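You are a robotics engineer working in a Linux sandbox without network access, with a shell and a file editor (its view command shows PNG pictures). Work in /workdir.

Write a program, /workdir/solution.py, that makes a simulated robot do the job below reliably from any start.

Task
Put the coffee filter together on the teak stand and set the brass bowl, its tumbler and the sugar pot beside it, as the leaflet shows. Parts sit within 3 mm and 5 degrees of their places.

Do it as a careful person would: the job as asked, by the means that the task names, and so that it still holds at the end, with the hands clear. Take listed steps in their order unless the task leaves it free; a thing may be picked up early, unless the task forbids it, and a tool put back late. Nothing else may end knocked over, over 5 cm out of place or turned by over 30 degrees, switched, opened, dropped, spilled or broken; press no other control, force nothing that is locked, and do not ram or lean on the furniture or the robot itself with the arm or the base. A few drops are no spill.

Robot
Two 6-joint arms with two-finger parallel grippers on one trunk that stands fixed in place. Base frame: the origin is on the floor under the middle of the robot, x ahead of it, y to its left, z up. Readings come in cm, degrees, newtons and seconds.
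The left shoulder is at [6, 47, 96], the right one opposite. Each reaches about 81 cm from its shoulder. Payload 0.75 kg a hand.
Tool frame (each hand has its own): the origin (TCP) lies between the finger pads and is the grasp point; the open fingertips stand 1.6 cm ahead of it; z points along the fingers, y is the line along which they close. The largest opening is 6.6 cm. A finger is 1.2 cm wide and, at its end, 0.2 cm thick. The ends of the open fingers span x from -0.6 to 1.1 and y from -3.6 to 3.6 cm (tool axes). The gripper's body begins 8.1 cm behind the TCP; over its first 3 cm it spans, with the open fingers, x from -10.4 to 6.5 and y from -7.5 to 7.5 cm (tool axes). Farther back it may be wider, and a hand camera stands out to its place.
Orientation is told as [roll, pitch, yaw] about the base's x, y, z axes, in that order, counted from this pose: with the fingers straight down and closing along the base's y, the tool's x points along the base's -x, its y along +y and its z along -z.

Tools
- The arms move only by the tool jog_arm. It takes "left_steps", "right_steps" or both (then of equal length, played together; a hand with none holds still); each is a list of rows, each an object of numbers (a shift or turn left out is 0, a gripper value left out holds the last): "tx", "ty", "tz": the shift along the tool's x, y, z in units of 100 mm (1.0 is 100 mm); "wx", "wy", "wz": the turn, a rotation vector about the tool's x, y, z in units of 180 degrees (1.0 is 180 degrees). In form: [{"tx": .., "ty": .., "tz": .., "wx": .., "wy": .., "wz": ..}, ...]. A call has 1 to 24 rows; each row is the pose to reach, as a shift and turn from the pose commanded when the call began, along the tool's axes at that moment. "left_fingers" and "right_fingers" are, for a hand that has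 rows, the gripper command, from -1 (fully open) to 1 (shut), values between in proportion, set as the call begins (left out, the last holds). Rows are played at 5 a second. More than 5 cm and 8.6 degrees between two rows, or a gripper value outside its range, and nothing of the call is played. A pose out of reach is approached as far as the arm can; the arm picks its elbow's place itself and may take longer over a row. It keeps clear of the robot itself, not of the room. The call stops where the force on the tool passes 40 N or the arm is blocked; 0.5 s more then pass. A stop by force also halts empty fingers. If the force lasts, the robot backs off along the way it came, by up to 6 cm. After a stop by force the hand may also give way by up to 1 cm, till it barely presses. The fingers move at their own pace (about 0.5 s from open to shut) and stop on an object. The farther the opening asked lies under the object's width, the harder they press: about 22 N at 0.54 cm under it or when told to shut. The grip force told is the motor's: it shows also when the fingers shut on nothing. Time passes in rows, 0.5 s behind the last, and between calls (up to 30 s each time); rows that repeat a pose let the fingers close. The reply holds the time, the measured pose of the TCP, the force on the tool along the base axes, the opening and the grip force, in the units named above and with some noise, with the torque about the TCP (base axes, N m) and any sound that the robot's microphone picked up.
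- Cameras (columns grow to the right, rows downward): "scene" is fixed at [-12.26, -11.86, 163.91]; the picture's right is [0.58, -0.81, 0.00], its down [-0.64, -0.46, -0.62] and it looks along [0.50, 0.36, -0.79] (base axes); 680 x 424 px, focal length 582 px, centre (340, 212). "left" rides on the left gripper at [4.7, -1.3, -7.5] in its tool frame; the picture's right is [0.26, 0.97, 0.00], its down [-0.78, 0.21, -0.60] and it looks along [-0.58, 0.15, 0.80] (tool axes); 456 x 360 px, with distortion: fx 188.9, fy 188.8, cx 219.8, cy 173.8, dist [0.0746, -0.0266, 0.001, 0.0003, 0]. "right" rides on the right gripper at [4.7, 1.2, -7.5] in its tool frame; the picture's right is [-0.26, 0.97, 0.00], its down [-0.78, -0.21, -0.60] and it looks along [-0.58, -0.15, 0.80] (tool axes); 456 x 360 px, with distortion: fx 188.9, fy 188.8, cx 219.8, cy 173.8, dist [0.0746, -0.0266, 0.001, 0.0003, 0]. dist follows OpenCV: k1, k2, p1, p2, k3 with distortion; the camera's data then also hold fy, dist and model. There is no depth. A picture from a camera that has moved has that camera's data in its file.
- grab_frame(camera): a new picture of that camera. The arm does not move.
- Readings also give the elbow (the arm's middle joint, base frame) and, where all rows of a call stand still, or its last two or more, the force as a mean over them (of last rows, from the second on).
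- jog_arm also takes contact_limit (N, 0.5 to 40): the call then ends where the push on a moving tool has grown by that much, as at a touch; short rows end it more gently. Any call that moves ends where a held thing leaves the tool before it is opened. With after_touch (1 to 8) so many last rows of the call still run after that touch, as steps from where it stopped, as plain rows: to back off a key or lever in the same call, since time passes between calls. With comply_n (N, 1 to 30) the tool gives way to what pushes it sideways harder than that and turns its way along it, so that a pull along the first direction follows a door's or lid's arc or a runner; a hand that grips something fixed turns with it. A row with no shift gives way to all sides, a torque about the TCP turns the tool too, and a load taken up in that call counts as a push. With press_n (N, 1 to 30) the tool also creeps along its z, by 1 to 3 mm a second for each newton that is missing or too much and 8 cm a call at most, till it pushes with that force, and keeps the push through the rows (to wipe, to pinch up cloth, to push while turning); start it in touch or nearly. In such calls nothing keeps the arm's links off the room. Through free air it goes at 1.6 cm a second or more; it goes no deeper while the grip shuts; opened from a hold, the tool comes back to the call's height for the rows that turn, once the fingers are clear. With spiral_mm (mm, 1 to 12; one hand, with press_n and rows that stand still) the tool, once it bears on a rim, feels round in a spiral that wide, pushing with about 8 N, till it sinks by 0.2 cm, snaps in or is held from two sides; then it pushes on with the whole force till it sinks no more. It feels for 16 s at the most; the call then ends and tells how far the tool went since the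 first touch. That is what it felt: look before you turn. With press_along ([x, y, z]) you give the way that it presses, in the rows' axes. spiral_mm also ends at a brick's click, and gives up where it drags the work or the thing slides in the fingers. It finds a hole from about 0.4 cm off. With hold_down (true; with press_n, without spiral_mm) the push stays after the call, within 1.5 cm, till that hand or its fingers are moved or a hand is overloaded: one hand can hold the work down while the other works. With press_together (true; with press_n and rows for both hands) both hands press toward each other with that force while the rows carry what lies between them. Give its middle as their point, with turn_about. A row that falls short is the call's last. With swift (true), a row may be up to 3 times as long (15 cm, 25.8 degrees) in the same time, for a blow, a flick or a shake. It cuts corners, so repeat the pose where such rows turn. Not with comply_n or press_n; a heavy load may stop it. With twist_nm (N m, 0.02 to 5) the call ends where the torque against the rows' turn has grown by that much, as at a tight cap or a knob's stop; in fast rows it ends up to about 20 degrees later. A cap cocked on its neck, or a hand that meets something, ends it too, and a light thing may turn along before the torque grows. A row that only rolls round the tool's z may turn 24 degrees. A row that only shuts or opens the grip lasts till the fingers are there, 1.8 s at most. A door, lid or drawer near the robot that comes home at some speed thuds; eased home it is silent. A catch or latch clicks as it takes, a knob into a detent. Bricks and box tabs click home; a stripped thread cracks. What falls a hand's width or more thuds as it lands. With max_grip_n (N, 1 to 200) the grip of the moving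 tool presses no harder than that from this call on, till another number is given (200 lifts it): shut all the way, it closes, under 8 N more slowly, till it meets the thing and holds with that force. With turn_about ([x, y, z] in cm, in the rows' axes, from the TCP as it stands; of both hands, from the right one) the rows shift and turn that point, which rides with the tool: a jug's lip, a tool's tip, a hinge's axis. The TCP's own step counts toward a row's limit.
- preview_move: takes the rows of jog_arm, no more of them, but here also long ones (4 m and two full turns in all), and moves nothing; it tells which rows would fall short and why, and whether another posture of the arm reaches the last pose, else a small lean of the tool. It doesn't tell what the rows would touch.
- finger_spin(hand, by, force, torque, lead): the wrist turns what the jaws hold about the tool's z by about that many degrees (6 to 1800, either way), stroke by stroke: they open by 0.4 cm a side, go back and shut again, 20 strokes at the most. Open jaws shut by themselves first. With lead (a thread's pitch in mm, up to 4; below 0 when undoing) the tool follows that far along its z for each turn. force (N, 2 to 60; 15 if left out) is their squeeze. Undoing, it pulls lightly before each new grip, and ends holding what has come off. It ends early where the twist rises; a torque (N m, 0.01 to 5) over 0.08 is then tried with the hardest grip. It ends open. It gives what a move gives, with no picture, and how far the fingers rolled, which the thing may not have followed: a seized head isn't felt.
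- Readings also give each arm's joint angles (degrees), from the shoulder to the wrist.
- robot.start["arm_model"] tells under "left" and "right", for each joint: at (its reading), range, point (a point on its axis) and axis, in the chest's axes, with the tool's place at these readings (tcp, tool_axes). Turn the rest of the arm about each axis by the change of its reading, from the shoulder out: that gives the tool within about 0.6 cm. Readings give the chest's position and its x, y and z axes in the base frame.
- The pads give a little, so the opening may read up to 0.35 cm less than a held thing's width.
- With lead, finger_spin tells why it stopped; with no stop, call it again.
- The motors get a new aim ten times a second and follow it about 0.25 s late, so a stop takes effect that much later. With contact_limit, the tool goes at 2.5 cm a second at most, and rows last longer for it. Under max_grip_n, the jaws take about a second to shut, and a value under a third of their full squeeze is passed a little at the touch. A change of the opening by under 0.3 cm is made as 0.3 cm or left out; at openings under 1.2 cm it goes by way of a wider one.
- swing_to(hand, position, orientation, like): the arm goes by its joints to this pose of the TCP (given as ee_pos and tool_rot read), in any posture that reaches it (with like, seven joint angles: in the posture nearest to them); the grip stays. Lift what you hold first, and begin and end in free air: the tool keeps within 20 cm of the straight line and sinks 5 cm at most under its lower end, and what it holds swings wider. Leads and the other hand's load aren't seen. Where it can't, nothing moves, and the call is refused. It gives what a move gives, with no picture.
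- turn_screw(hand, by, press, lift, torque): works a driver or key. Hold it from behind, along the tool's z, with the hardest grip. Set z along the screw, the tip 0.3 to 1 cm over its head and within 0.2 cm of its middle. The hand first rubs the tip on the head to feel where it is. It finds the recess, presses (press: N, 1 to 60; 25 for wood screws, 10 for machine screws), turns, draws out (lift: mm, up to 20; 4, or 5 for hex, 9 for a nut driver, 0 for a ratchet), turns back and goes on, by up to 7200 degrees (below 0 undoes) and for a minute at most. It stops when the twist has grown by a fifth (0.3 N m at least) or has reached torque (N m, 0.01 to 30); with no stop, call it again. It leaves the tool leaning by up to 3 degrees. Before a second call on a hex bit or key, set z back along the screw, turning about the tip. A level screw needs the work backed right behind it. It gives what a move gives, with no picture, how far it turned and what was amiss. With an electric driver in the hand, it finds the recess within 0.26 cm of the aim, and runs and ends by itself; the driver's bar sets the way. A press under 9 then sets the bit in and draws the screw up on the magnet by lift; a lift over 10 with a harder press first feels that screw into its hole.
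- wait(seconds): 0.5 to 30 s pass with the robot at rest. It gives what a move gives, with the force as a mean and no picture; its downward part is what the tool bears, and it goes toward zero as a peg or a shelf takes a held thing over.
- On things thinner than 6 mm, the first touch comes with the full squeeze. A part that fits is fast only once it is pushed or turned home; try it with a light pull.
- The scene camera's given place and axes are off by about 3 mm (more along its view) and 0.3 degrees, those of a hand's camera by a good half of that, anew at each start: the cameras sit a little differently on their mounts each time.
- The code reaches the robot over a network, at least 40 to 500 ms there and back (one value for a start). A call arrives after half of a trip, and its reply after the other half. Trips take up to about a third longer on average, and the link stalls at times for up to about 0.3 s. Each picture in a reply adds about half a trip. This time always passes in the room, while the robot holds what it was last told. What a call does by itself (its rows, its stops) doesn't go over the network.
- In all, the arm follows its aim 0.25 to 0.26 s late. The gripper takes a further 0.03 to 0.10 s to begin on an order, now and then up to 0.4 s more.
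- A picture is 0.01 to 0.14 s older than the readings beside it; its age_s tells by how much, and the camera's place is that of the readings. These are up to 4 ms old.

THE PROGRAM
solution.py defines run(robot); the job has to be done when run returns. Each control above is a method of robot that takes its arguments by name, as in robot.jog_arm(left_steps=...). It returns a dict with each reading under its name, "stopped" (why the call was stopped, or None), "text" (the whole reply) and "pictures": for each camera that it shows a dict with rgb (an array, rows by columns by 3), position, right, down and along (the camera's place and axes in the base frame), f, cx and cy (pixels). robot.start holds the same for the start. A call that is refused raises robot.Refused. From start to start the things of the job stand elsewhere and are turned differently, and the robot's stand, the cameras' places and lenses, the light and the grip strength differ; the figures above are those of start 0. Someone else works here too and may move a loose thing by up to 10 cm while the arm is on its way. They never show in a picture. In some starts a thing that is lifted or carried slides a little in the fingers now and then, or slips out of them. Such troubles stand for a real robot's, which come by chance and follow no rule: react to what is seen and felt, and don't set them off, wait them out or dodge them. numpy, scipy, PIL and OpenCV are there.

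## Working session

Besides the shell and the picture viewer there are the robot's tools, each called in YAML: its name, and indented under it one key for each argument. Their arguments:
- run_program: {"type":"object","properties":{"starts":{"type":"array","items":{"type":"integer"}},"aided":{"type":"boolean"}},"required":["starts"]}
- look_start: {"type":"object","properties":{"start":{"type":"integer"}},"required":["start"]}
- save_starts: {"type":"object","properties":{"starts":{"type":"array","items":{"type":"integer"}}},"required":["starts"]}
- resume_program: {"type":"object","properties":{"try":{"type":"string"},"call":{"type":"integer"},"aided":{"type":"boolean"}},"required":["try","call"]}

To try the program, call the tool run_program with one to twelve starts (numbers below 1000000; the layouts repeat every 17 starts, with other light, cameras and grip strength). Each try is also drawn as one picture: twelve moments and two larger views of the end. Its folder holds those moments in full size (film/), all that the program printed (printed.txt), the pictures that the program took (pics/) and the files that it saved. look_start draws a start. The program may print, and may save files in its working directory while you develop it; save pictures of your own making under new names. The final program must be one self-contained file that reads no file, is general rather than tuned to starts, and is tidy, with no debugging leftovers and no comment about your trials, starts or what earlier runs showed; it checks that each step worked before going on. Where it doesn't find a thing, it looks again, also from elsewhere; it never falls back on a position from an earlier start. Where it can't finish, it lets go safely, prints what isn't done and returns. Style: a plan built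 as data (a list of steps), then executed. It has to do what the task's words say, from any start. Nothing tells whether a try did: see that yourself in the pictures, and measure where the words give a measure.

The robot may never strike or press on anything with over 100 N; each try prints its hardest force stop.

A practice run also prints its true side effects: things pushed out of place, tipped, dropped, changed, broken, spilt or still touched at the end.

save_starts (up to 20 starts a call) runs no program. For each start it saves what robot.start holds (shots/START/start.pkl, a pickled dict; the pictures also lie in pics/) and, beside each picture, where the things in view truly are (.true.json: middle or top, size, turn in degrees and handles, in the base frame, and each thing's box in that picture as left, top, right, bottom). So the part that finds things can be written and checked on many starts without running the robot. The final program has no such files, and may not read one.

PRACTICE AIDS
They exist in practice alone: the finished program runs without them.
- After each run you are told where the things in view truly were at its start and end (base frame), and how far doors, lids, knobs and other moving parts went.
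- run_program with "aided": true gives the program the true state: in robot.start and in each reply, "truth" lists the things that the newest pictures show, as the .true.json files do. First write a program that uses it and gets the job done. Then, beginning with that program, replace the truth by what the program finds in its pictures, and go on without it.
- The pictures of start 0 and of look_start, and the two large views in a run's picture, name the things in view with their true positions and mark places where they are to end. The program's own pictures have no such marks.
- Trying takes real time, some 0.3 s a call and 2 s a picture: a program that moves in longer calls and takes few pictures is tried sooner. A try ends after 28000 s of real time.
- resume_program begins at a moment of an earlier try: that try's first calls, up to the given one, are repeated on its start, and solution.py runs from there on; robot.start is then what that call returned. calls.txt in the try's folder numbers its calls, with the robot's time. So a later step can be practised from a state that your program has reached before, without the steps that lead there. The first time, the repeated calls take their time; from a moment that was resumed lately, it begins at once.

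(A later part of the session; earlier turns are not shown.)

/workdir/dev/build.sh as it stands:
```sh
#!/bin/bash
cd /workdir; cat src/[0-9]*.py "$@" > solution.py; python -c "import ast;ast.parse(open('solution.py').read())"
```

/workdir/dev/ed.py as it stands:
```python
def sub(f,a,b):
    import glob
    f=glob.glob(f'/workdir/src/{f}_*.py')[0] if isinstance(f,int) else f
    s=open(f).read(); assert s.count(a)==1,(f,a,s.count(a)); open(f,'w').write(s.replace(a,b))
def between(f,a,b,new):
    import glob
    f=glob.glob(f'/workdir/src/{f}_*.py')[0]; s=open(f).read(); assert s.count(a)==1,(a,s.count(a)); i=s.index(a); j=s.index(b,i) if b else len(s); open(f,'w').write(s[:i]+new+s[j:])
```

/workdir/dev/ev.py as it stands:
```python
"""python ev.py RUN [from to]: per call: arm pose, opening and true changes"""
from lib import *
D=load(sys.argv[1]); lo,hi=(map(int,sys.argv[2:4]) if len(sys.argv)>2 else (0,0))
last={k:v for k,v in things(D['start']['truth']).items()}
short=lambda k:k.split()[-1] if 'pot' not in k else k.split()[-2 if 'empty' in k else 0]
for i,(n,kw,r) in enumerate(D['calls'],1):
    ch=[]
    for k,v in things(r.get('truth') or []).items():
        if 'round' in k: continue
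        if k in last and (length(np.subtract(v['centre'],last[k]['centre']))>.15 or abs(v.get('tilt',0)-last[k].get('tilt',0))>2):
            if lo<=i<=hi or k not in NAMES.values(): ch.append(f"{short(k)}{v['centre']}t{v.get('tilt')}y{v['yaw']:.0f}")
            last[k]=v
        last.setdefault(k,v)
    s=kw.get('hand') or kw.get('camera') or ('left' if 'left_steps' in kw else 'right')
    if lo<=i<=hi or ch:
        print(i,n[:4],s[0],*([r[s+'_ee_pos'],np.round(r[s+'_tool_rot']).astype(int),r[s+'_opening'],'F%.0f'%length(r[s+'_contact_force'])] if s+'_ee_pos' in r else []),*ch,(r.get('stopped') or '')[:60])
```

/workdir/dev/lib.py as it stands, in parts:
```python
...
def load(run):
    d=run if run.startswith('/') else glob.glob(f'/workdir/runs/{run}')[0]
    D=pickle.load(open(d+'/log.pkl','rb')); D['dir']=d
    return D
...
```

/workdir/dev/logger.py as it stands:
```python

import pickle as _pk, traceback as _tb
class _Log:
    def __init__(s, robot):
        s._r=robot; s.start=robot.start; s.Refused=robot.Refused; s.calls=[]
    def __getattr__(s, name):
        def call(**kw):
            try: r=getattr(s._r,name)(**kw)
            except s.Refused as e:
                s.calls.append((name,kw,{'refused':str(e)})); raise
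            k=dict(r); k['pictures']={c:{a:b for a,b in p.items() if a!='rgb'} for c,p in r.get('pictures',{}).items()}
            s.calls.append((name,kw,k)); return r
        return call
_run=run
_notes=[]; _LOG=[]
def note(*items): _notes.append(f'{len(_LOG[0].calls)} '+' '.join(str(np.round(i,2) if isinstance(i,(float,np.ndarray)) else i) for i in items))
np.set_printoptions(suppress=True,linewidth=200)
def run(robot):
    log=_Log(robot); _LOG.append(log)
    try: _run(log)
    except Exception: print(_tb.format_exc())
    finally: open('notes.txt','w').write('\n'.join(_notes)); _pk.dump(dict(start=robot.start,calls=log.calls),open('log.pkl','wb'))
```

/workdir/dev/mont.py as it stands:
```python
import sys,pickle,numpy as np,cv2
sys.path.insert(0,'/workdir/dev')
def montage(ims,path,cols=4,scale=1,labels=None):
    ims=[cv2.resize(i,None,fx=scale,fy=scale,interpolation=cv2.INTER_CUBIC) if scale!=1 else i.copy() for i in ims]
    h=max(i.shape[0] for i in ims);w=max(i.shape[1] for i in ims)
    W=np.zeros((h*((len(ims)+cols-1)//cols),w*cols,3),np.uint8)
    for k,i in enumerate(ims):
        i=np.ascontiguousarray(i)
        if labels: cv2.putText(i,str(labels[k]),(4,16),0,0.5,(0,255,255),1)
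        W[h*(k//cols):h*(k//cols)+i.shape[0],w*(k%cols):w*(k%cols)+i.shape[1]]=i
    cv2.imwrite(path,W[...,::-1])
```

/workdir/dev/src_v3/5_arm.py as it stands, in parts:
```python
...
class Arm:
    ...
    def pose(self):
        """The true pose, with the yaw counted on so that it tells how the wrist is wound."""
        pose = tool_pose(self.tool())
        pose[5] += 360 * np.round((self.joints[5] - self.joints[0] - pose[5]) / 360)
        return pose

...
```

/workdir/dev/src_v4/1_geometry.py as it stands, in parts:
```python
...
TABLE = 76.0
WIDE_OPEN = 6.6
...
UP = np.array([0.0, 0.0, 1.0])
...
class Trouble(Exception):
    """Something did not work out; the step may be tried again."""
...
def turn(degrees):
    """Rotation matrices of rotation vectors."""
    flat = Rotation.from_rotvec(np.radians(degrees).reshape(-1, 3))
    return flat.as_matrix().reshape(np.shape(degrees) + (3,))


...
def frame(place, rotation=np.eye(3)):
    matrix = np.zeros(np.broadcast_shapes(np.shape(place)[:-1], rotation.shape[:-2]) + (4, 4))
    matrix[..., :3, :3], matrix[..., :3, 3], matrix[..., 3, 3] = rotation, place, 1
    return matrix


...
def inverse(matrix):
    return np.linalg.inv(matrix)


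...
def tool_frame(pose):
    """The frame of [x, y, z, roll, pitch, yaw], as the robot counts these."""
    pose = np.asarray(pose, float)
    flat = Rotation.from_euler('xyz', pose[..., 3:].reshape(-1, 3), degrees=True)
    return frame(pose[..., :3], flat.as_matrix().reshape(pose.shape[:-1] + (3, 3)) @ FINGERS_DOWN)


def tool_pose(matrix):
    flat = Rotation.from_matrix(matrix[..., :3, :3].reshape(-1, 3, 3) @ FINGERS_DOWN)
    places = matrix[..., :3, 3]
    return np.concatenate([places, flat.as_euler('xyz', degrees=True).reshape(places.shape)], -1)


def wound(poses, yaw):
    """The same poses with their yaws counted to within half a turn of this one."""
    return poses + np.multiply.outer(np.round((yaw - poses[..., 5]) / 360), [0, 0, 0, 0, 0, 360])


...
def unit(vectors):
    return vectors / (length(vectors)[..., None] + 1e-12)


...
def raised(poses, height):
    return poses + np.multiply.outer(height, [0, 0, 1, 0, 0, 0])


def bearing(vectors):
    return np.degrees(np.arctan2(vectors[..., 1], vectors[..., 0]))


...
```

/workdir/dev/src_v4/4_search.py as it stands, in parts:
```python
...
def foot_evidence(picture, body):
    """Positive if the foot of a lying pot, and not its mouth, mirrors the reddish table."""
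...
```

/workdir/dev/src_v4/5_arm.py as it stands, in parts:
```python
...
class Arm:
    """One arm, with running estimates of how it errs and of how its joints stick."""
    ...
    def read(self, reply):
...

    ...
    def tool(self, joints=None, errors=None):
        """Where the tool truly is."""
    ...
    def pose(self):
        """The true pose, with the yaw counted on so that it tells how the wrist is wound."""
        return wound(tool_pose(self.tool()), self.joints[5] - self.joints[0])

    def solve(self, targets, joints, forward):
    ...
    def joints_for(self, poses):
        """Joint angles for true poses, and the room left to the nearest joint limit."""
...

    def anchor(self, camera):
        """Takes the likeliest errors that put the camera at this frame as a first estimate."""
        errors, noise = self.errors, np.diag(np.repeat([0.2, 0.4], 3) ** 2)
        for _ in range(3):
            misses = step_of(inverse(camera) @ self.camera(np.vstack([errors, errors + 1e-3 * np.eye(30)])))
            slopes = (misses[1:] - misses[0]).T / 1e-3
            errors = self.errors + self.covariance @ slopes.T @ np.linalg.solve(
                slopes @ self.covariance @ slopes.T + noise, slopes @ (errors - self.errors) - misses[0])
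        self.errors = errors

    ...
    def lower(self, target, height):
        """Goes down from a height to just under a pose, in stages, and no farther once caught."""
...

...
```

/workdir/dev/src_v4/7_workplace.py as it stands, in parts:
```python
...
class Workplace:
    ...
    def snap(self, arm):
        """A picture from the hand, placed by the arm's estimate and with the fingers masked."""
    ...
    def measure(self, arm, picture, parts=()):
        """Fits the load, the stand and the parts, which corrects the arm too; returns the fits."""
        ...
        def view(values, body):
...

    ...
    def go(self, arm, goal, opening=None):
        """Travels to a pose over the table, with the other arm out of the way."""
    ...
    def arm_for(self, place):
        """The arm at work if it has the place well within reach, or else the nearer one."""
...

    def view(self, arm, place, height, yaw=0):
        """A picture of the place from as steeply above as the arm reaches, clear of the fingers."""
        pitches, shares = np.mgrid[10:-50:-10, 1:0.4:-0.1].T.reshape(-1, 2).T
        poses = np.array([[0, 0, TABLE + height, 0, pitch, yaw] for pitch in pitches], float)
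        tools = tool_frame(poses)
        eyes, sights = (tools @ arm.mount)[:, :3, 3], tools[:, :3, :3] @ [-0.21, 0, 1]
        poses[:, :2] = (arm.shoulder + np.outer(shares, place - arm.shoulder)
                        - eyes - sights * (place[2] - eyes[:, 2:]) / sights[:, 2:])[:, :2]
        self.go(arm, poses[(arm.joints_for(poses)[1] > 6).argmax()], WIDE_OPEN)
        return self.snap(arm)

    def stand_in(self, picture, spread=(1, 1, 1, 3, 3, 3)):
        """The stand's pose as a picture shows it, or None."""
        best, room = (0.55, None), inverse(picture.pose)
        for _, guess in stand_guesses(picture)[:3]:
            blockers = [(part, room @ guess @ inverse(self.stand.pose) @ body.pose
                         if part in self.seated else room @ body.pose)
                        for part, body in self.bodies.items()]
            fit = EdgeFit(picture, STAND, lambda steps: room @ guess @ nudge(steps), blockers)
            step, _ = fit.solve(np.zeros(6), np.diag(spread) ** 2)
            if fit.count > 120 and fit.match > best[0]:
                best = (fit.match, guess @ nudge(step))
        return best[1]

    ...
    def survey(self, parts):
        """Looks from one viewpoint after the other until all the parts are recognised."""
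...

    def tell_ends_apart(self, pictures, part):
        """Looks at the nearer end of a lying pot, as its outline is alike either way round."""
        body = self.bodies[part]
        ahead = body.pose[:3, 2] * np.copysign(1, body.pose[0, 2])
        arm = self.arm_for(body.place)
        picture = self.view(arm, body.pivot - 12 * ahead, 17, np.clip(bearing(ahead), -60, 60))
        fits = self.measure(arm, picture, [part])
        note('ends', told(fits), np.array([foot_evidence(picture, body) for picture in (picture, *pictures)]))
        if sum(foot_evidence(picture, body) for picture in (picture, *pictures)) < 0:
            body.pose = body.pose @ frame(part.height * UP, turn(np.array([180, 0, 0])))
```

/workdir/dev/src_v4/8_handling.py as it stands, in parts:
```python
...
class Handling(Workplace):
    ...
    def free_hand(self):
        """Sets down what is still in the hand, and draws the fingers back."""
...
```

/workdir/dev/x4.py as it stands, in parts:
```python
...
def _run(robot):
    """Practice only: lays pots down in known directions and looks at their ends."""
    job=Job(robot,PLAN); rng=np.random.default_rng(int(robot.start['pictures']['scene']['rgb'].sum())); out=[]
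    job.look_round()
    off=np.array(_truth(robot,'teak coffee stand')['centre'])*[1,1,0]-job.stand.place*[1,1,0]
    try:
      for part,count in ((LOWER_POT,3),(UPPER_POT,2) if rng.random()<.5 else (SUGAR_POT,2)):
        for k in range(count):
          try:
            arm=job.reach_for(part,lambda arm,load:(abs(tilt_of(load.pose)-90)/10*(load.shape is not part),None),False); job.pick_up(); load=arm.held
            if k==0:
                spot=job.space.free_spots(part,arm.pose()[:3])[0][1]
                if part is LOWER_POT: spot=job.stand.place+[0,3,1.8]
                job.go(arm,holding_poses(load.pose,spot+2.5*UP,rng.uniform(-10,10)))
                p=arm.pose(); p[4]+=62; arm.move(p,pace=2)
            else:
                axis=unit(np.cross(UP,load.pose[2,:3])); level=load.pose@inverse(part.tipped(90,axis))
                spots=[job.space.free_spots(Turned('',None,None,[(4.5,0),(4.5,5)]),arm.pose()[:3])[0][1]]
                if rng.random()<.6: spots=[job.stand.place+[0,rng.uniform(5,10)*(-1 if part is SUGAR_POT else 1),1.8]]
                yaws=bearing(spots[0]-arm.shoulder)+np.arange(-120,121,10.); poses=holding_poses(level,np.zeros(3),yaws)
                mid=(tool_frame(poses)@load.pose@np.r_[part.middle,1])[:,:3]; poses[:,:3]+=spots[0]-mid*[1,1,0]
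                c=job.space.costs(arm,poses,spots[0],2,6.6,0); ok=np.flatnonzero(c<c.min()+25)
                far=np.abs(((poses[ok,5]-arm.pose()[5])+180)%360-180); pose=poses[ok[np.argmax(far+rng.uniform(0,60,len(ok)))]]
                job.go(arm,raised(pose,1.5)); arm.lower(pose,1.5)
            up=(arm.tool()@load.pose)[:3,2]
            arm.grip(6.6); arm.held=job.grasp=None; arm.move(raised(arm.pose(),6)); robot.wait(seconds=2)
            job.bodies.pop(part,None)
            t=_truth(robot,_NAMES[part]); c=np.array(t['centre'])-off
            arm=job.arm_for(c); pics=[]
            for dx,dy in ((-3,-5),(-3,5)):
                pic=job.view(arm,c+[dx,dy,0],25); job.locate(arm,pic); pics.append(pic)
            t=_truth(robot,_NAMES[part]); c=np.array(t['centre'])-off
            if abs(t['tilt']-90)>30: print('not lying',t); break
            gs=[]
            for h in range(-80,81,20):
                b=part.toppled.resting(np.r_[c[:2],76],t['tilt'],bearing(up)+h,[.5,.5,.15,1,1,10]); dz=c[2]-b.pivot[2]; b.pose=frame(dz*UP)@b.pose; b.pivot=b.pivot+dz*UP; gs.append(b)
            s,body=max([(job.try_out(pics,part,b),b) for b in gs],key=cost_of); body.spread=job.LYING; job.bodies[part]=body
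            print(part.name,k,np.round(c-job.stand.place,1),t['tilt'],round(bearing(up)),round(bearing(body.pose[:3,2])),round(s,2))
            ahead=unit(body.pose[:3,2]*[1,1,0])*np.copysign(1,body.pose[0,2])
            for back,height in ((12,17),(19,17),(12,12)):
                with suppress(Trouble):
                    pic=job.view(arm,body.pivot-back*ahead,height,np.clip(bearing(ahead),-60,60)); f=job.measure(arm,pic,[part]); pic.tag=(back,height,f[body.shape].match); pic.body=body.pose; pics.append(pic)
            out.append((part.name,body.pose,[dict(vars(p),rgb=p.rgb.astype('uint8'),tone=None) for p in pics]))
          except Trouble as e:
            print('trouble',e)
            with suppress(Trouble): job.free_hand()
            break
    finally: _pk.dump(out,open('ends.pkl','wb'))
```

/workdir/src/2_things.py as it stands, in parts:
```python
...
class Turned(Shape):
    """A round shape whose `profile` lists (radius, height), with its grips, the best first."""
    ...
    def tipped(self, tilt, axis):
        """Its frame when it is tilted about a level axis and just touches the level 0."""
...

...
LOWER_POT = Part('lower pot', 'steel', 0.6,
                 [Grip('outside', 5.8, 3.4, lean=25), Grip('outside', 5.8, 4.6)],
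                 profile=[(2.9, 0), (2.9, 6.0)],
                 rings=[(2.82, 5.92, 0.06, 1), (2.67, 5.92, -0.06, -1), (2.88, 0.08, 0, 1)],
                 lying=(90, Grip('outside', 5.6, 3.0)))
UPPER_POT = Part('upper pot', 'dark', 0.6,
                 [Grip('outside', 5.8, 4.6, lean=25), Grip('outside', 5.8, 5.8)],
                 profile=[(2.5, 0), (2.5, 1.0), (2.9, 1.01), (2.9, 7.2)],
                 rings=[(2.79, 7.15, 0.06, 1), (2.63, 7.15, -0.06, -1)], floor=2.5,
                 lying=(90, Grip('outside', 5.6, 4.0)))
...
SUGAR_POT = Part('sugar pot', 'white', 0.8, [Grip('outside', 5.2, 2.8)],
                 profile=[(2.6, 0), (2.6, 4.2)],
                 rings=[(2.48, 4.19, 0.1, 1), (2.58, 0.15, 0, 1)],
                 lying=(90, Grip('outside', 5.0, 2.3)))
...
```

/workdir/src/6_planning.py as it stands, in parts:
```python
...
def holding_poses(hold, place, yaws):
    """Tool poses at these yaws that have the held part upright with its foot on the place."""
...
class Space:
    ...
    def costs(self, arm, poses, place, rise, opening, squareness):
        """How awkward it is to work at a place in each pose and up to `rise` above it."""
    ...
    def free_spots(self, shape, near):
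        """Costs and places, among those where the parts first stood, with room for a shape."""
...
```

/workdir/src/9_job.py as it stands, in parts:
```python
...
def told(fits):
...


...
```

View /workdir/runs/024_start6/film.png

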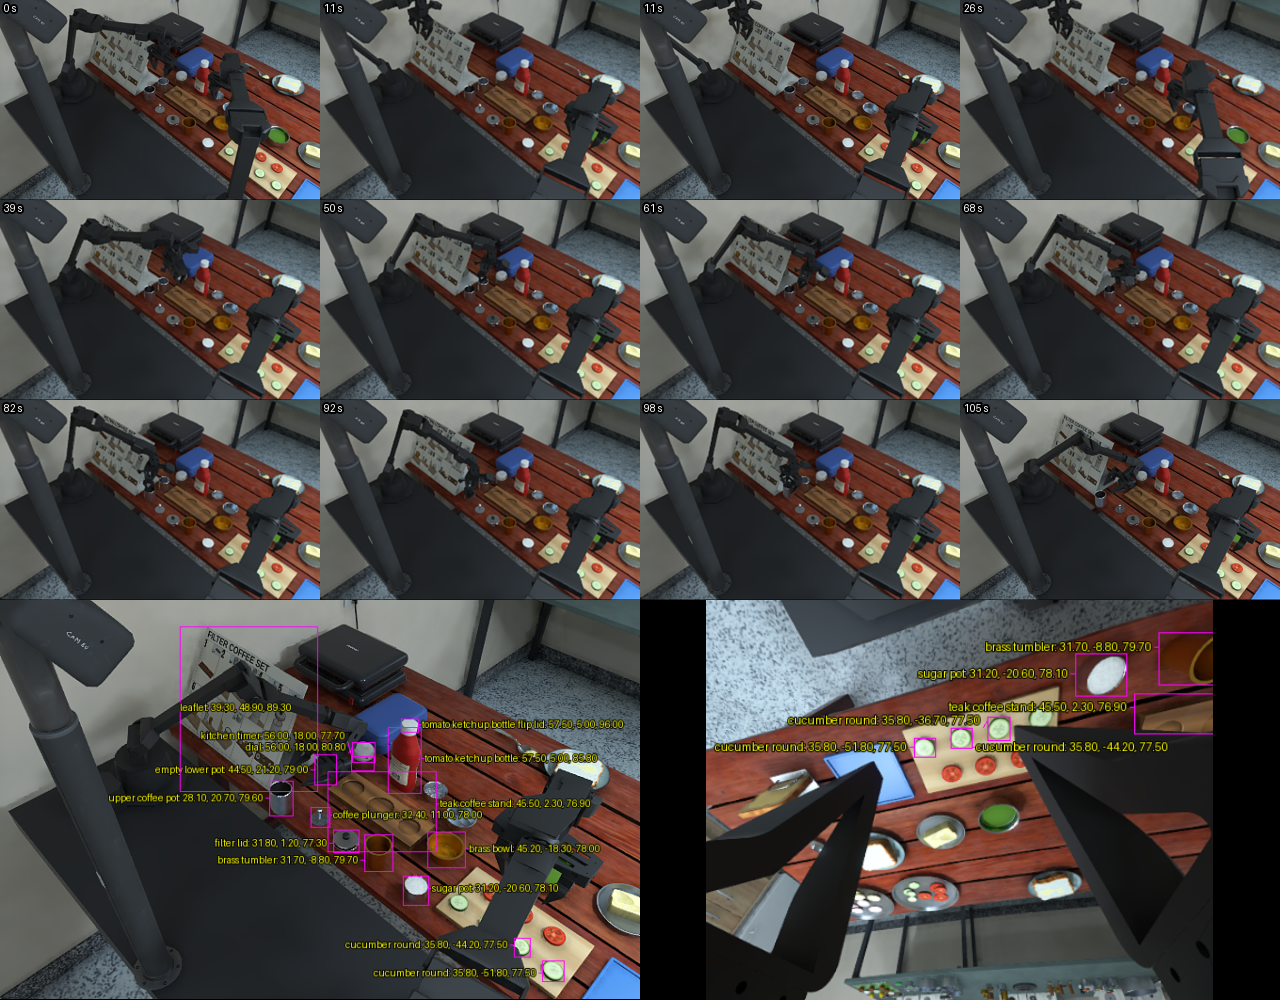

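```bash
cd /workdir/dev; export OMP_NUM_THREADS=1 OPENBLAS_NUM_THREADS=1; cat ../runs/024_start6/notes.txt | cut -c1-160; sed -i "s/y{v\['yaw'\]:.0f}/y{v.get('yaw',0):.0f}/" ev.py; python ev.py 024_start6 28 49
```

```text
17 survey 4 []
17 grasp lower pot 0.26 left 3.4 [ 44.47  21.43  79.35  -0.    10.   -60.  ]
19 sight lower pot teak  0.76/197 lower 0.80/161 [44.57 21.63 75.99] 0.0 0.24
21 sight lower pot teak  0.72/180 lower 0.74/159 [44.56 21.63 75.98] 0.0 0.02
24 at grasp 0.08
27 load lower 0.77/159 teak  0.74/87 [44.36 21.84 77.41] 0.53 [-0.3   0.    3.25] 5.64
32 aside [  45.35   21.64   79.26    0.16    9.99 -122.44] 0.05
35 grasp upper pot 0.16 left 4.6 [ 34.18  21.12  80.58   0.     5.   -50.  ]
37 sight upper pot teak  0.78/327 upper 0.88/142 [34.16 21.09 76.01] 0.0 0.29
39 sight upper pot teak  0.76/326 upper 0.87/142 [34.16 21.08 76.01] 0.0 0.01
43 at grasp 0.06
46 load upper 0.85/142 teak  0.69/243 [34.09 21.21 77.86] 0.2 [-0.16 -0.02  4.67] 5.62
28 grab l lower[44.4, 20.9, 80.5]t1y-90 
29 jog_ l [45.12, 21.13, 80.36] [   0    8 -119] 5.64 F10 lower[45.4, 21.1, 80.0]t1y-153 
30 grab l 
31 jog_ l [45.08, 21.09, 80.29] [   0    8 -119] 5.64 F16 lower[45.3, 21.0, 79.9]t0y-153 
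32 grab l 
33 jog_ l [45.16, 21.03, 79.31] [   0    8 -119] 5.62 F7 lower[45.4, 21.0, 79.0]t0y-153 
34 jog_ l [45.23, 20.96, 79.27] [   0    7 -119] 6.6 F3 
35 jog_ l [44.55, 20.18, 84.11] [   0    7 -119] 6.6 F6 
36 jog_ l [33.94, 20.32, 86.81] [ -3   4 -47] 6.6 F5 
37 grab l 
38 jog_ l [33.98, 20.19, 85.76] [ -3   5 -47] 6.6 F10 
39 grab l 
40 jog_ l [34.0, 20.14, 85.78] [ -3   5 -47] 6.6 F9 
41 jog_ l [33.98, 20.14, 85.89] [ -3   5 -47] 6.6 F6 
42 jog_ l [34.09, 20.07, 80.85] [ -2   5 -46] 6.6 F4 
43 jog_ l [34.11, 20.22, 80.92] [ -2   5 -46] 6.6 F13 
44 jog_ l [34.03, 20.31, 80.93] [ -2   5 -46] 5.62 F3 
45 jog_ l [33.98, 20.32, 82.82] [ -2   5 -46] 5.62 F7 upper[34.0, 20.4, 81.5]t0y-86 
46 grab l 
47 jog_ l [34.19, 20.89, 83.44] [-2  7 -6] 5.62 F5 upper[34.1, 20.9, 82.1]t1y-46 leaflet[39.3, 48.9, 89.3]t0y-90 
48 jog_ l [34.71, 20.68, 84.0] [ -4  68 -11] 5.62 F19 lower[44.5, 21.2, 79.0]t0y-153 upper[33.3, 20.9, 83.2]t62y-67 
49 jog_ l [34.73, 20.68, 84.06] [ -4  68 -11] 6.6 F18 upper[28.1, 20.7, 79.6]t0y-13 
```

```bash
cd /workdir/dev; python - <<'E'
from ed import *
s=open('x4.py').read()
a=s.index("            if k==0:"); b=s.index("            up=(arm.tool()")
s=s[:a]+'''            spot=job.space.free_spots(Turned('',None,None,[(4.5,0),(4.5,5)]),arm.pose()[:3])[0][1]
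            if rng.random()<.6: spot=job.stand.place+[0,rng.uniform(4,10)*(-1 if part is SUGAR_POT else 1),1.8]
            axis=unit(np.cross(UP,load.pose[2,:3])); yaws=bearing(spot-arm.shoulder)+np.arange(-120,121,10.); opts=[]
            for sign in (1,-1):
                level=load.pose@inverse(part.tipped(90 if k else 72,sign*axis)); poses=holding_poses(level,np.zeros(3),yaws)
                mid=(tool_frame(poses)@load.pose@np.r_[part.middle,1])[:,:3]; poses[:,:3]+=spot-mid*[1,1,0]
                c=job.space.costs(arm,poses,spot,2,6.6,0); far=np.abs(((poses[:,5]-arm.pose()[5])+180)%360-180)
                opts+=list(zip(c-far/20*(k>0)+rng.uniform(0,3,len(c)),poses))
            c,pose=min(opts,key=cost_of); print('lay',round(c,1),np.round(pose))
            job.go(arm,raised(pose,1.5)); arm.lower(pose,1.5)
'''+s[b:]
s=s.replace("    try:\n      for part,count","    try:\n      for part,count").replace("            with suppress(Trouble): job.free_hand()\n            break","            with suppress(Trouble): job.free_hand()\n            job.survey([part])")
s=s.replace("if k==0:","if load.shape is part:").replace("90 if k else 72","72 if load.shape is part else 90")
open('x4.py','w').write(s)
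E
./build.sh dev/logger.py dev/x4.py
```

```text
(no output)
```

run_program:
  starts: [6,8]
  aided: true

```text
start 6: the program ran to its end; ended at 322 s after 155 calls; force stops 0; side effects: none; picture: runs/025_start6/film.png
truly, at the start (base frame, cm): empty lower pot middle [44.5, 20.8, 79.0], turned -90.0 degrees; upper coffee pot middle [34.1, 20.3, 79.6], turned -86.0 degrees; coffee plunger middle [32.4, 11.0, 78.0], turned -99.0 degrees; filter lid middle [31.8, 1.2, 77.3], turned -98.0 degrees; brass bowl middle [45.2, -18.3, 78.0], turned -90.0 degrees; brass tumbler middle [31.7, -8.8, 79.7], turned -87.0 degrees; sugar pot middle [31.2, -20.6, 78.1], turned -76.0 degrees; tomato ketchup bottle flip lid middle [57.5, 5.0, 96.0], turned to -0.0 degrees (shut 0.0, open 150.0); cucumber round middle [35.8, -29.2, 77.5], turned 52.0 degrees; teak coffee stand middle [45.5, 2.3, 76.9], turned -90.0 degrees; tomato round middle [43.2, -33.0, 77.6], turned 134.0 degrees; tomato ketchup bottle middle [57.5, 5.0, 85.8], turned 82.0 degrees; cucumber round middle [35.8, -36.7, 77.5], turned 115.0 degrees; dial middle [56.0, 18.0, 80.8], turned to 0.0 degrees (shut 0.0, open 355.0); small steel dip bowl middle [56.2, -15.0, 77.8], turned 90.0 degrees; tomato round middle [43.2, -40.5, 77.6], turned 6.0 degrees
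truly, at the end (base frame, cm): empty lower pot middle [45.9, 1.1, 80.0], turned -122.0 degrees; upper coffee pot middle [43.8, 7.0, 80.6], turned -75.0 degrees; coffee plunger middle [32.4, 11.0, 78.0], turned -99.0 degrees; filter lid middle [31.8, 1.2, 77.3], turned -98.0 degrees; brass bowl middle [45.2, -18.3, 78.0], turned -90.0 degrees; brass tumbler middle [31.7, -8.8, 79.7], turned -87.0 degrees; sugar pot middle [31.2, -20.6, 78.1], turned -76.0 degrees; teak coffee stand middle [45.7, 1.7, 76.9], turned -90.0 degrees; tomato ketchup bottle middle [57.5, 5.0, 85.8], turned 82.0 degrees; tomato ketchup bottle flip lid middle [57.5, 5.0, 96.0], turned to -0.0 degrees (shut 0.0, open 150.0); dial middle [56.0, 18.0, 80.8], turned to 0.0 degrees (shut 0.0, open 355.0); kitchen timer middle [56.0, 18.0, 77.7], turned 90.0 degrees; tiny steel salt bowl middle [59.8, -4.5, 77.4], turned 90.0 degrees; small steel dip bowl middle [56.2, -15.0, 77.8], turned 90.0 degrees; cucumber round middle [35.8, -44.2, 77.5], turned -11.0 degrees; cucumber round middle [35.8, -36.7, 77.5], turned 115.0 degrees
truly, parts that move: tomato ketchup bottle flip lid turns from 0 (shut) to 150 (open) degrees: -0 at the start, -0 to -0 on the way, -0 at the end; dial turns from 0 (shut) to 355 (open) degrees: 0 at the start, 0 to 0 on the way, 0 at the end; lunch box lid turns from 0 (shut) to 105 (open) degrees: -0 at the start, -0 to -0 on the way, -0 at the end; sandwich press switch turns from -7 (shut) to 7 (open) degrees: -7 at the start, -7 to -7 on the way, -7 at the end
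lay 3.3 [ 45.   7.  82.  -1. -62.  15.]
lower pot 0 [-1.2  3.5  4.7] 90 -165 -165 0.56
lay 43.5 [ 46.  25.  79.   0. -11.  41.]
lower pot 1 [-0.2 21.6  2.9] 90 -138 -139 0.65
lay -4.5 [ 46.   7.  81.  -0. -20. -85.]
not lying {'name': 'empty lower pot', 'centre': [45.5, 1.8, 80.0], 'size': [5.8, 5.8, 6.0], 'yaw': -118.0, 'tilt': 0, 'foot_top_z': [77.0, 83.0]}
lay 140.8 [ 35.  21.  80.  49. -61.  58.]
trouble the left arm does not reach
lay 2.9 [ 45.   7.  82.   6. -67.  15.]
upper pot 1 [-1.8  5.   4.6] 90 -158 -165 0.64

start 8: the program ran to its end; ended at 428 s after 175 calls; force stops 0; side effects: none; picture: runs/025_start8/film.png
truly, at the start (base frame, cm): empty lower pot middle [47.1, 31.8, 79.0], turned -94.0 degrees; upper coffee pot middle [34.0, 30.8, 79.6], turned -90.0 degrees; coffee plunger middle [30.5, 22.8, 78.0], turned -33.0 degrees; filter lid middle [33.4, 11.4, 77.3], turned -71.0 degrees; brass bowl middle [45.0, -7.7, 78.0], turned -90.0 degrees; brass tumbler middle [33.8, 0.8, 79.7], turned -84.0 degrees; sugar pot middle [34.7, -7.8, 78.1], turned -156.0 degrees; cucumber round middle [35.8, -19.3, 77.5], turned 52.0 degrees; tomato ketchup bottle flip lid middle [57.5, 15.0, 96.0], turned to -0.0 degrees (shut 0.0, open 150.0); tomato round middle [43.2, -23.0, 77.6], turned 134.0 degrees; cucumber round middle [35.8, -26.8, 77.5], turned 115.0 degrees; small steel dip bowl middle [56.2, -5.0, 77.8], turned 90.0 degrees; teak coffee stand middle [45.5, 12.3, 76.9], turned -90.0 degrees; pale wooden board middle [39.5, -30.5, 76.6], turned -90.0 degrees; tomato round middle [43.2, -30.5, 77.6], turned 6.0 degrees; tomato ketchup bottle middle [57.5, 15.0, 85.8], turned 82.0 degrees
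truly, at the end (base frame, cm): empty lower pot middle [47.0, 33.7, 78.9], turned 158.0 degrees; upper coffee pot middle [34.0, 30.8, 79.6], turned -90.0 degrees; coffee plunger middle [30.5, 22.8, 78.0], turned -33.0 degrees; filter lid middle [33.4, 11.4, 77.3], turned -71.0 degrees; brass bowl middle [45.0, -7.7, 78.0], turned -90.0 degrees; brass tumbler middle [33.8, 0.8, 79.7], turned -84.0 degrees; sugar pot middle [30.7, -9.9, 78.5], turned -172.0 degrees; cucumber round middle [35.8, -19.3, 77.5], turned 52.0 degrees; tomato round middle [43.2, -23.0, 77.6], turned 134.0 degrees; cucumber round middle [35.8, -26.8, 77.5], turned 115.0 degrees; pale wooden board middle [39.5, -30.5, 76.6], turned -90.0 degrees; tomato round middle [43.2, -30.5, 77.6], turned 6.0 degrees; small steel dip bowl middle [56.2, -5.0, 77.8], turned 90.0 degrees; teak coffee stand middle [45.5, 12.3, 76.9], turned -90.0 degrees; tiny steel salt bowl middle [59.8, 5.5, 77.4], turned 90.0 degrees; leaflet middle [37.7, 58.5, 89.3], turned -94.0 degrees
truly, parts that move: tomato ketchup bottle flip lid turns from 0 (shut) to 150 (open) degrees: -0 at the start, -0 to -0 on the way, -0 at the end; dial turns from 0 (shut) to 355 (open) degrees: 0 at the start, 0 to 0 on the way, 0 at the end; lunch box lid turns from 0 (shut) to 105 (open) degrees: -0 at the start, -0 to -0 on the way, -0 at the end; sandwich press switch turns from -7 (shut) to 7 (open) degrees: -7 at the start, -7 to -7 on the way, -7 at the end
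lay 4.3 [ 44.  34.  80.   1.  47. -98.]
lower pot 0 [ 1.  19.6  2.9] 90 -98 -99 0.51
lay 5.2 [  44.   35.   79.    0.   20. -118.]
lower pot 1 [ 1.2 21.4  2.9] 90 -118 -119 0.69
lay 0.3 [  44.   35.   79.    0.   29. -108.]
lower pot 2 [ 1.5 21.3  2.9] 90 -108 -109 0.62
lay 144.0 [ 44.   5.  81.   6. -71. -66.]
trouble the right arm does not reach
lay 29.9 [ 32.  -9.  80.  24. -70.  77.]
trouble the right arm does not reach
Traceback (most recent call last):
  File "solution.py", line 1749, in _run
    job.go(arm,raised(pose,1.5)); arm.lower(pose,1.5)
                                  ~~~~~~~~~^^^^^^^^^^
  File "solution.py", line 882, in lower
    self.move(raised(target, level), pace=0.4, free=False)
    ~~~~~~~~~^^^^^^^^^^^^^^^^^^^^^^^^^^^^^^^^^^^^^^^^^^^^^
  File "solution.py", line 860, in move
    raise Trouble(f'the {self.side} arm does not reach')
<run_path>.Trouble: the right arm does not reach

During handling of the above exception, another exception occurred:

Traceback (most recent call last):
  File "solution.py", line 1721, in run
    try: _run(log)
         ~~~~^^^^^
  File "solution.py", line 1772, in _run
    job.survey([part])
    ~~~~~~~~~~^^^^^^^^
  File "solution.py", line 1291, in survey
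    picture = self.view(arm, carry(self.stand.pose, np.array([[x, y, 3]]))[0], height, yaw)
  File "solution.py", line 1218, in view
    self.go(arm, poses[(arm.joints_for(poses)[1] > 6).argmax()], WIDE_OPEN)
    ~~~~~~~^^^^^^^^^^^^^^^^^^^^^^^^^^^^^^^^^^^^^^^^^^^^^^^^^^^^^^^^^^^^^^^^
  File "solution.py", line 1195, in go
    arm.move(*waypoints, opening=opening)
    ~~~~~~~~^^^^^^^^^^^^^^^^^^^^^^^^^^^^^
  File "solution.py", line 860, in move
    raise Trouble(f'the {self.side} arm does not reach')
<run_path>.Trouble: the right arm does not reach
```

```bash
cd /workdir/dev; export OMP_NUM_THREADS=1 OPENBLAS_NUM_THREADS=1; python ev.py 025_start8 165 175 | cut -c1-200; python - <<'E'
from lib import *
D=load('025_start8')
for i in (173,174,175): print(D['calls'][i-1][2].get('right_joint angles'))
class F: start=D['start']
arm=Arm(F,'right'); arm.read(D['calls'][-1][2]); print(arm.limits.T, arm.joints, arm.pose(), arm.joints_for(arm.pose()))
print(arm.joints_for(np.array([ 32., -9., 80., 24., -70., 77.])))
E
```

```text
54 jog_ l [45.89, 28.36, 98.75] [  5  18 -32] 6.6 F15 leaflet[38.9, 58.2, 89.3]t0y-92 
71 jog_ l [46.85, 31.53, 101.29] [ -1  15 -39] 6.6 F15 leaflet[37.7, 58.5, 89.3]t0y-94 
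165 jog_ r [35.06, -8.49, 82.68] [ -1   0 -44] 6.6 F6 
166 jog_ r [35.04, -8.56, 82.62] [ -1   0 -44] 6.6 F6 
167 jog_ r [35.09, -8.56, 78.86] [ -1   0 -44] 6.6 F4 
168 jog_ r [35.12, -8.55, 78.85] [ -1  -1 -44] 5.04 F6 
169 jog_ r [35.02, -8.65, 80.69] [ -1  -1 -44] 5.04 F8 sugar[34.7, -8.1, 79.9]t0y-52 
170 grab r 
171 jog_ r [33.48, -9.02, 101.57] [ 12 -37  20] 5.04 F12 sugar[33.4, -8.5, 101.1]t40y9 
172 jog_ r [31.68, -8.75, 81.29] [ 27 -69  72] 5.04 F9 sugar[31.8, -8.1, 80.6]t72y54 
173 grab r 
174 grab r 
175 jog_ r [31.69, -8.72, 81.26] [ 27 -69  72] 6.34 F2 sugar[30.7, -9.9, 78.5]t90y-172 
None
None
[34.0, 39.6, 0.0, 118.0, 104.7, 64.1, -147.3]
[[-175. -104.    2. -175. -105. -175.]
 [ 175.   70.  178.  175.  126.  175.]] [  33.99   39.56  118.04  104.69   64.03 -147.28] [  31.69   -8.72   81.26   27.2   -69.1  -288.3 ] (array([  33.99,   39.56,  118.04,  104.69,   64.03, -507.28]), array(-332.28))
(array([  32.92,   42.49,  115.74,  102.29,   65.51, -149.2 ]), array(25.8))
```

```bash
cd /workdir/dev; export OMP_NUM_THREADS=1 OPENBLAS_NUM_THREADS=1; python - <<'E'
from ed import *
sub(5,"""        return wound(tool_pose(self.tool()), self.joints[5] - self.joints[0])
""","""        pose = tool_pose(self.tool())
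        return wound(pose, pose[5] + self.joints[5] - self.joints_for(pose)[0][5])
""")
between(7,"    def view(self, arm, place","    def stand_in(",'''    def view(self, arm, place, height, yaw=0):
        """A picture of the place from as steeply above as the arm reaches."""
        pitches, shares = np.mgrid[10:-50:-10, 1:0.4:-0.1].T.reshape(-1, 2).T
        poses = arm.viewpoints(arm.shoulder + np.outer(shares, place - arm.shoulder) * [1, 1, 0]
                               + (place - arm.shoulder) * UP, height, pitches, yaw)
        self.go(arm, poses[(arm.joints_for(poses)[1] > 6).argmax()], WIDE_OPEN)
        return self.snap(arm)

''')
sub(7,'''        poses = arm.viewpoints(arm.shoulder + np.outer(shares, place - arm.shoulder) * [1, 1, 0]
                               + (place - arm.shoulder) * UP, height, pitches, yaw)
''','''        places = place + np.outer(1 - shares, arm.shoulder - place) * [1, 1, 0]
        poses = arm.viewpoints(places, height, pitches, yaw)
''')
sub(5,'''    def anchor(self, camera):''','''    def viewpoints(self, places, height, pitches, yaws):
        """Poses at a height over the table from which places are seen clear of the fingers."""
        poses = np.stack(np.broadcast_arrays(0, 0, TABLE + height, 0, pitches, yaws), -1)
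        tools = tool_frame(poses)
        eyes, sights = (tools @ self.mount)[:, :3, 3] - places, tools[:, :3, :3] @ [-0.21, 0, 1]
        poses[:, :2] = (sights * eyes[:, 2:] / sights[:, 2:] - eyes)[:, :2]
        return poses

    def anchor(self, camera):''')
between(7,"    def tell_ends_apart(",None,'''    def view_end(self, body, sign=0, height=16):
        """A picture from where an end of a lying pot shows well, and the arm that took it."""
        arm = self.arm_for(body.place)
        pitches, yaws = np.mgrid[-45:-15:10, -120:121:10].reshape(2, -1)
        poses = arm.viewpoints(body.pivot, height, pitches, yaws + bearing(body.place - arm.shoulder))
        facing = unit((tool_frame(poses) @ arm.mount)[:, :3, 3] - body.pivot) @ body.pose[:3, 2]
        costs = self.space.costs(arm, poses, None, 0, WIDE_OPEN, 0) - 20 * (sign * facing if sign else np.abs(facing))
        self.go(arm, poses[costs.argmin()], WIDE_OPEN)
        return arm, self.snap(arm)

    def tell_ends_apart(self, pictures, part):
        """Looks at an end of a lying pot, as its outline is alike either way round."""
        body = self.bodies[part]
        arm, picture = self.view_end(body)
        fits = self.measure(arm, picture, [part])
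        note('ends', told(fits), np.array([foot_evidence(picture, body) for picture in (picture, *pictures)]))
        if sum(foot_evidence(picture, body) for picture in (picture, *pictures)) < 0:
            body.pose = body.pose @ frame(part.height * UP, turn(np.array([180, 0, 0])))


''')
s=open('x4.py').read()
a=s.index("            ahead=unit("); b=s.index("            out.append((part.name")
s=s[:a]+'''            for sign in (1,-1):
                with suppress(Trouble):
                    arm,pic=job.view_end(body,sign); f=job.measure(arm,pic,[part]); pic.tag=(sign,f[body.shape].match); pic.body=body.pose; pics.append(pic)
'''+s[b:]
s=s.replace("pic=job.view(arm,c+[dx,dy,0],25)","pic=job.view(arm,c+[dx,dy,0],30)")
s=s.replace("spot=job.space.free_spots(Turned('',None,None,[(4.5,0),(4.5,5)]),arm.pose()[:3])[0][1]","spot=job.space.free_spots(Turned('',None,None,[(4,0),(4,5)]),job.stand.place+[-9,rng.uniform(-15,15),0])[0][1]")
s=s.replace("if rng.random()<.6: spot=job.stand.place+[0,rng.uniform(4,10)*(-1 if part is SUGAR_POT else 1),1.8]","if rng.random()<.5 or load.shape is part: spot=job.stand.place+[0,rng.uniform(3,10)*(-1 if part is not LOWER_POT else 1),1.8]")
s=s.replace("((LOWER_POT,3),(UPPER_POT,2) if rng.random()<.5 else (SUGAR_POT,2))","((LOWER_POT,2),(UPPER_POT,2) if rng.random()<.5 else (SUGAR_POT,2))")
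s=s.replace("print('lay',round(c,1),np.round(pose))","print('lay',round(c,1),np.round(pose))\n            if c>100: raise Trouble('no way to lay it')")
open('x4.py','w').write(s)
E
./build.sh dev/logger.py dev/x4.py
```

```text
(no output)
```

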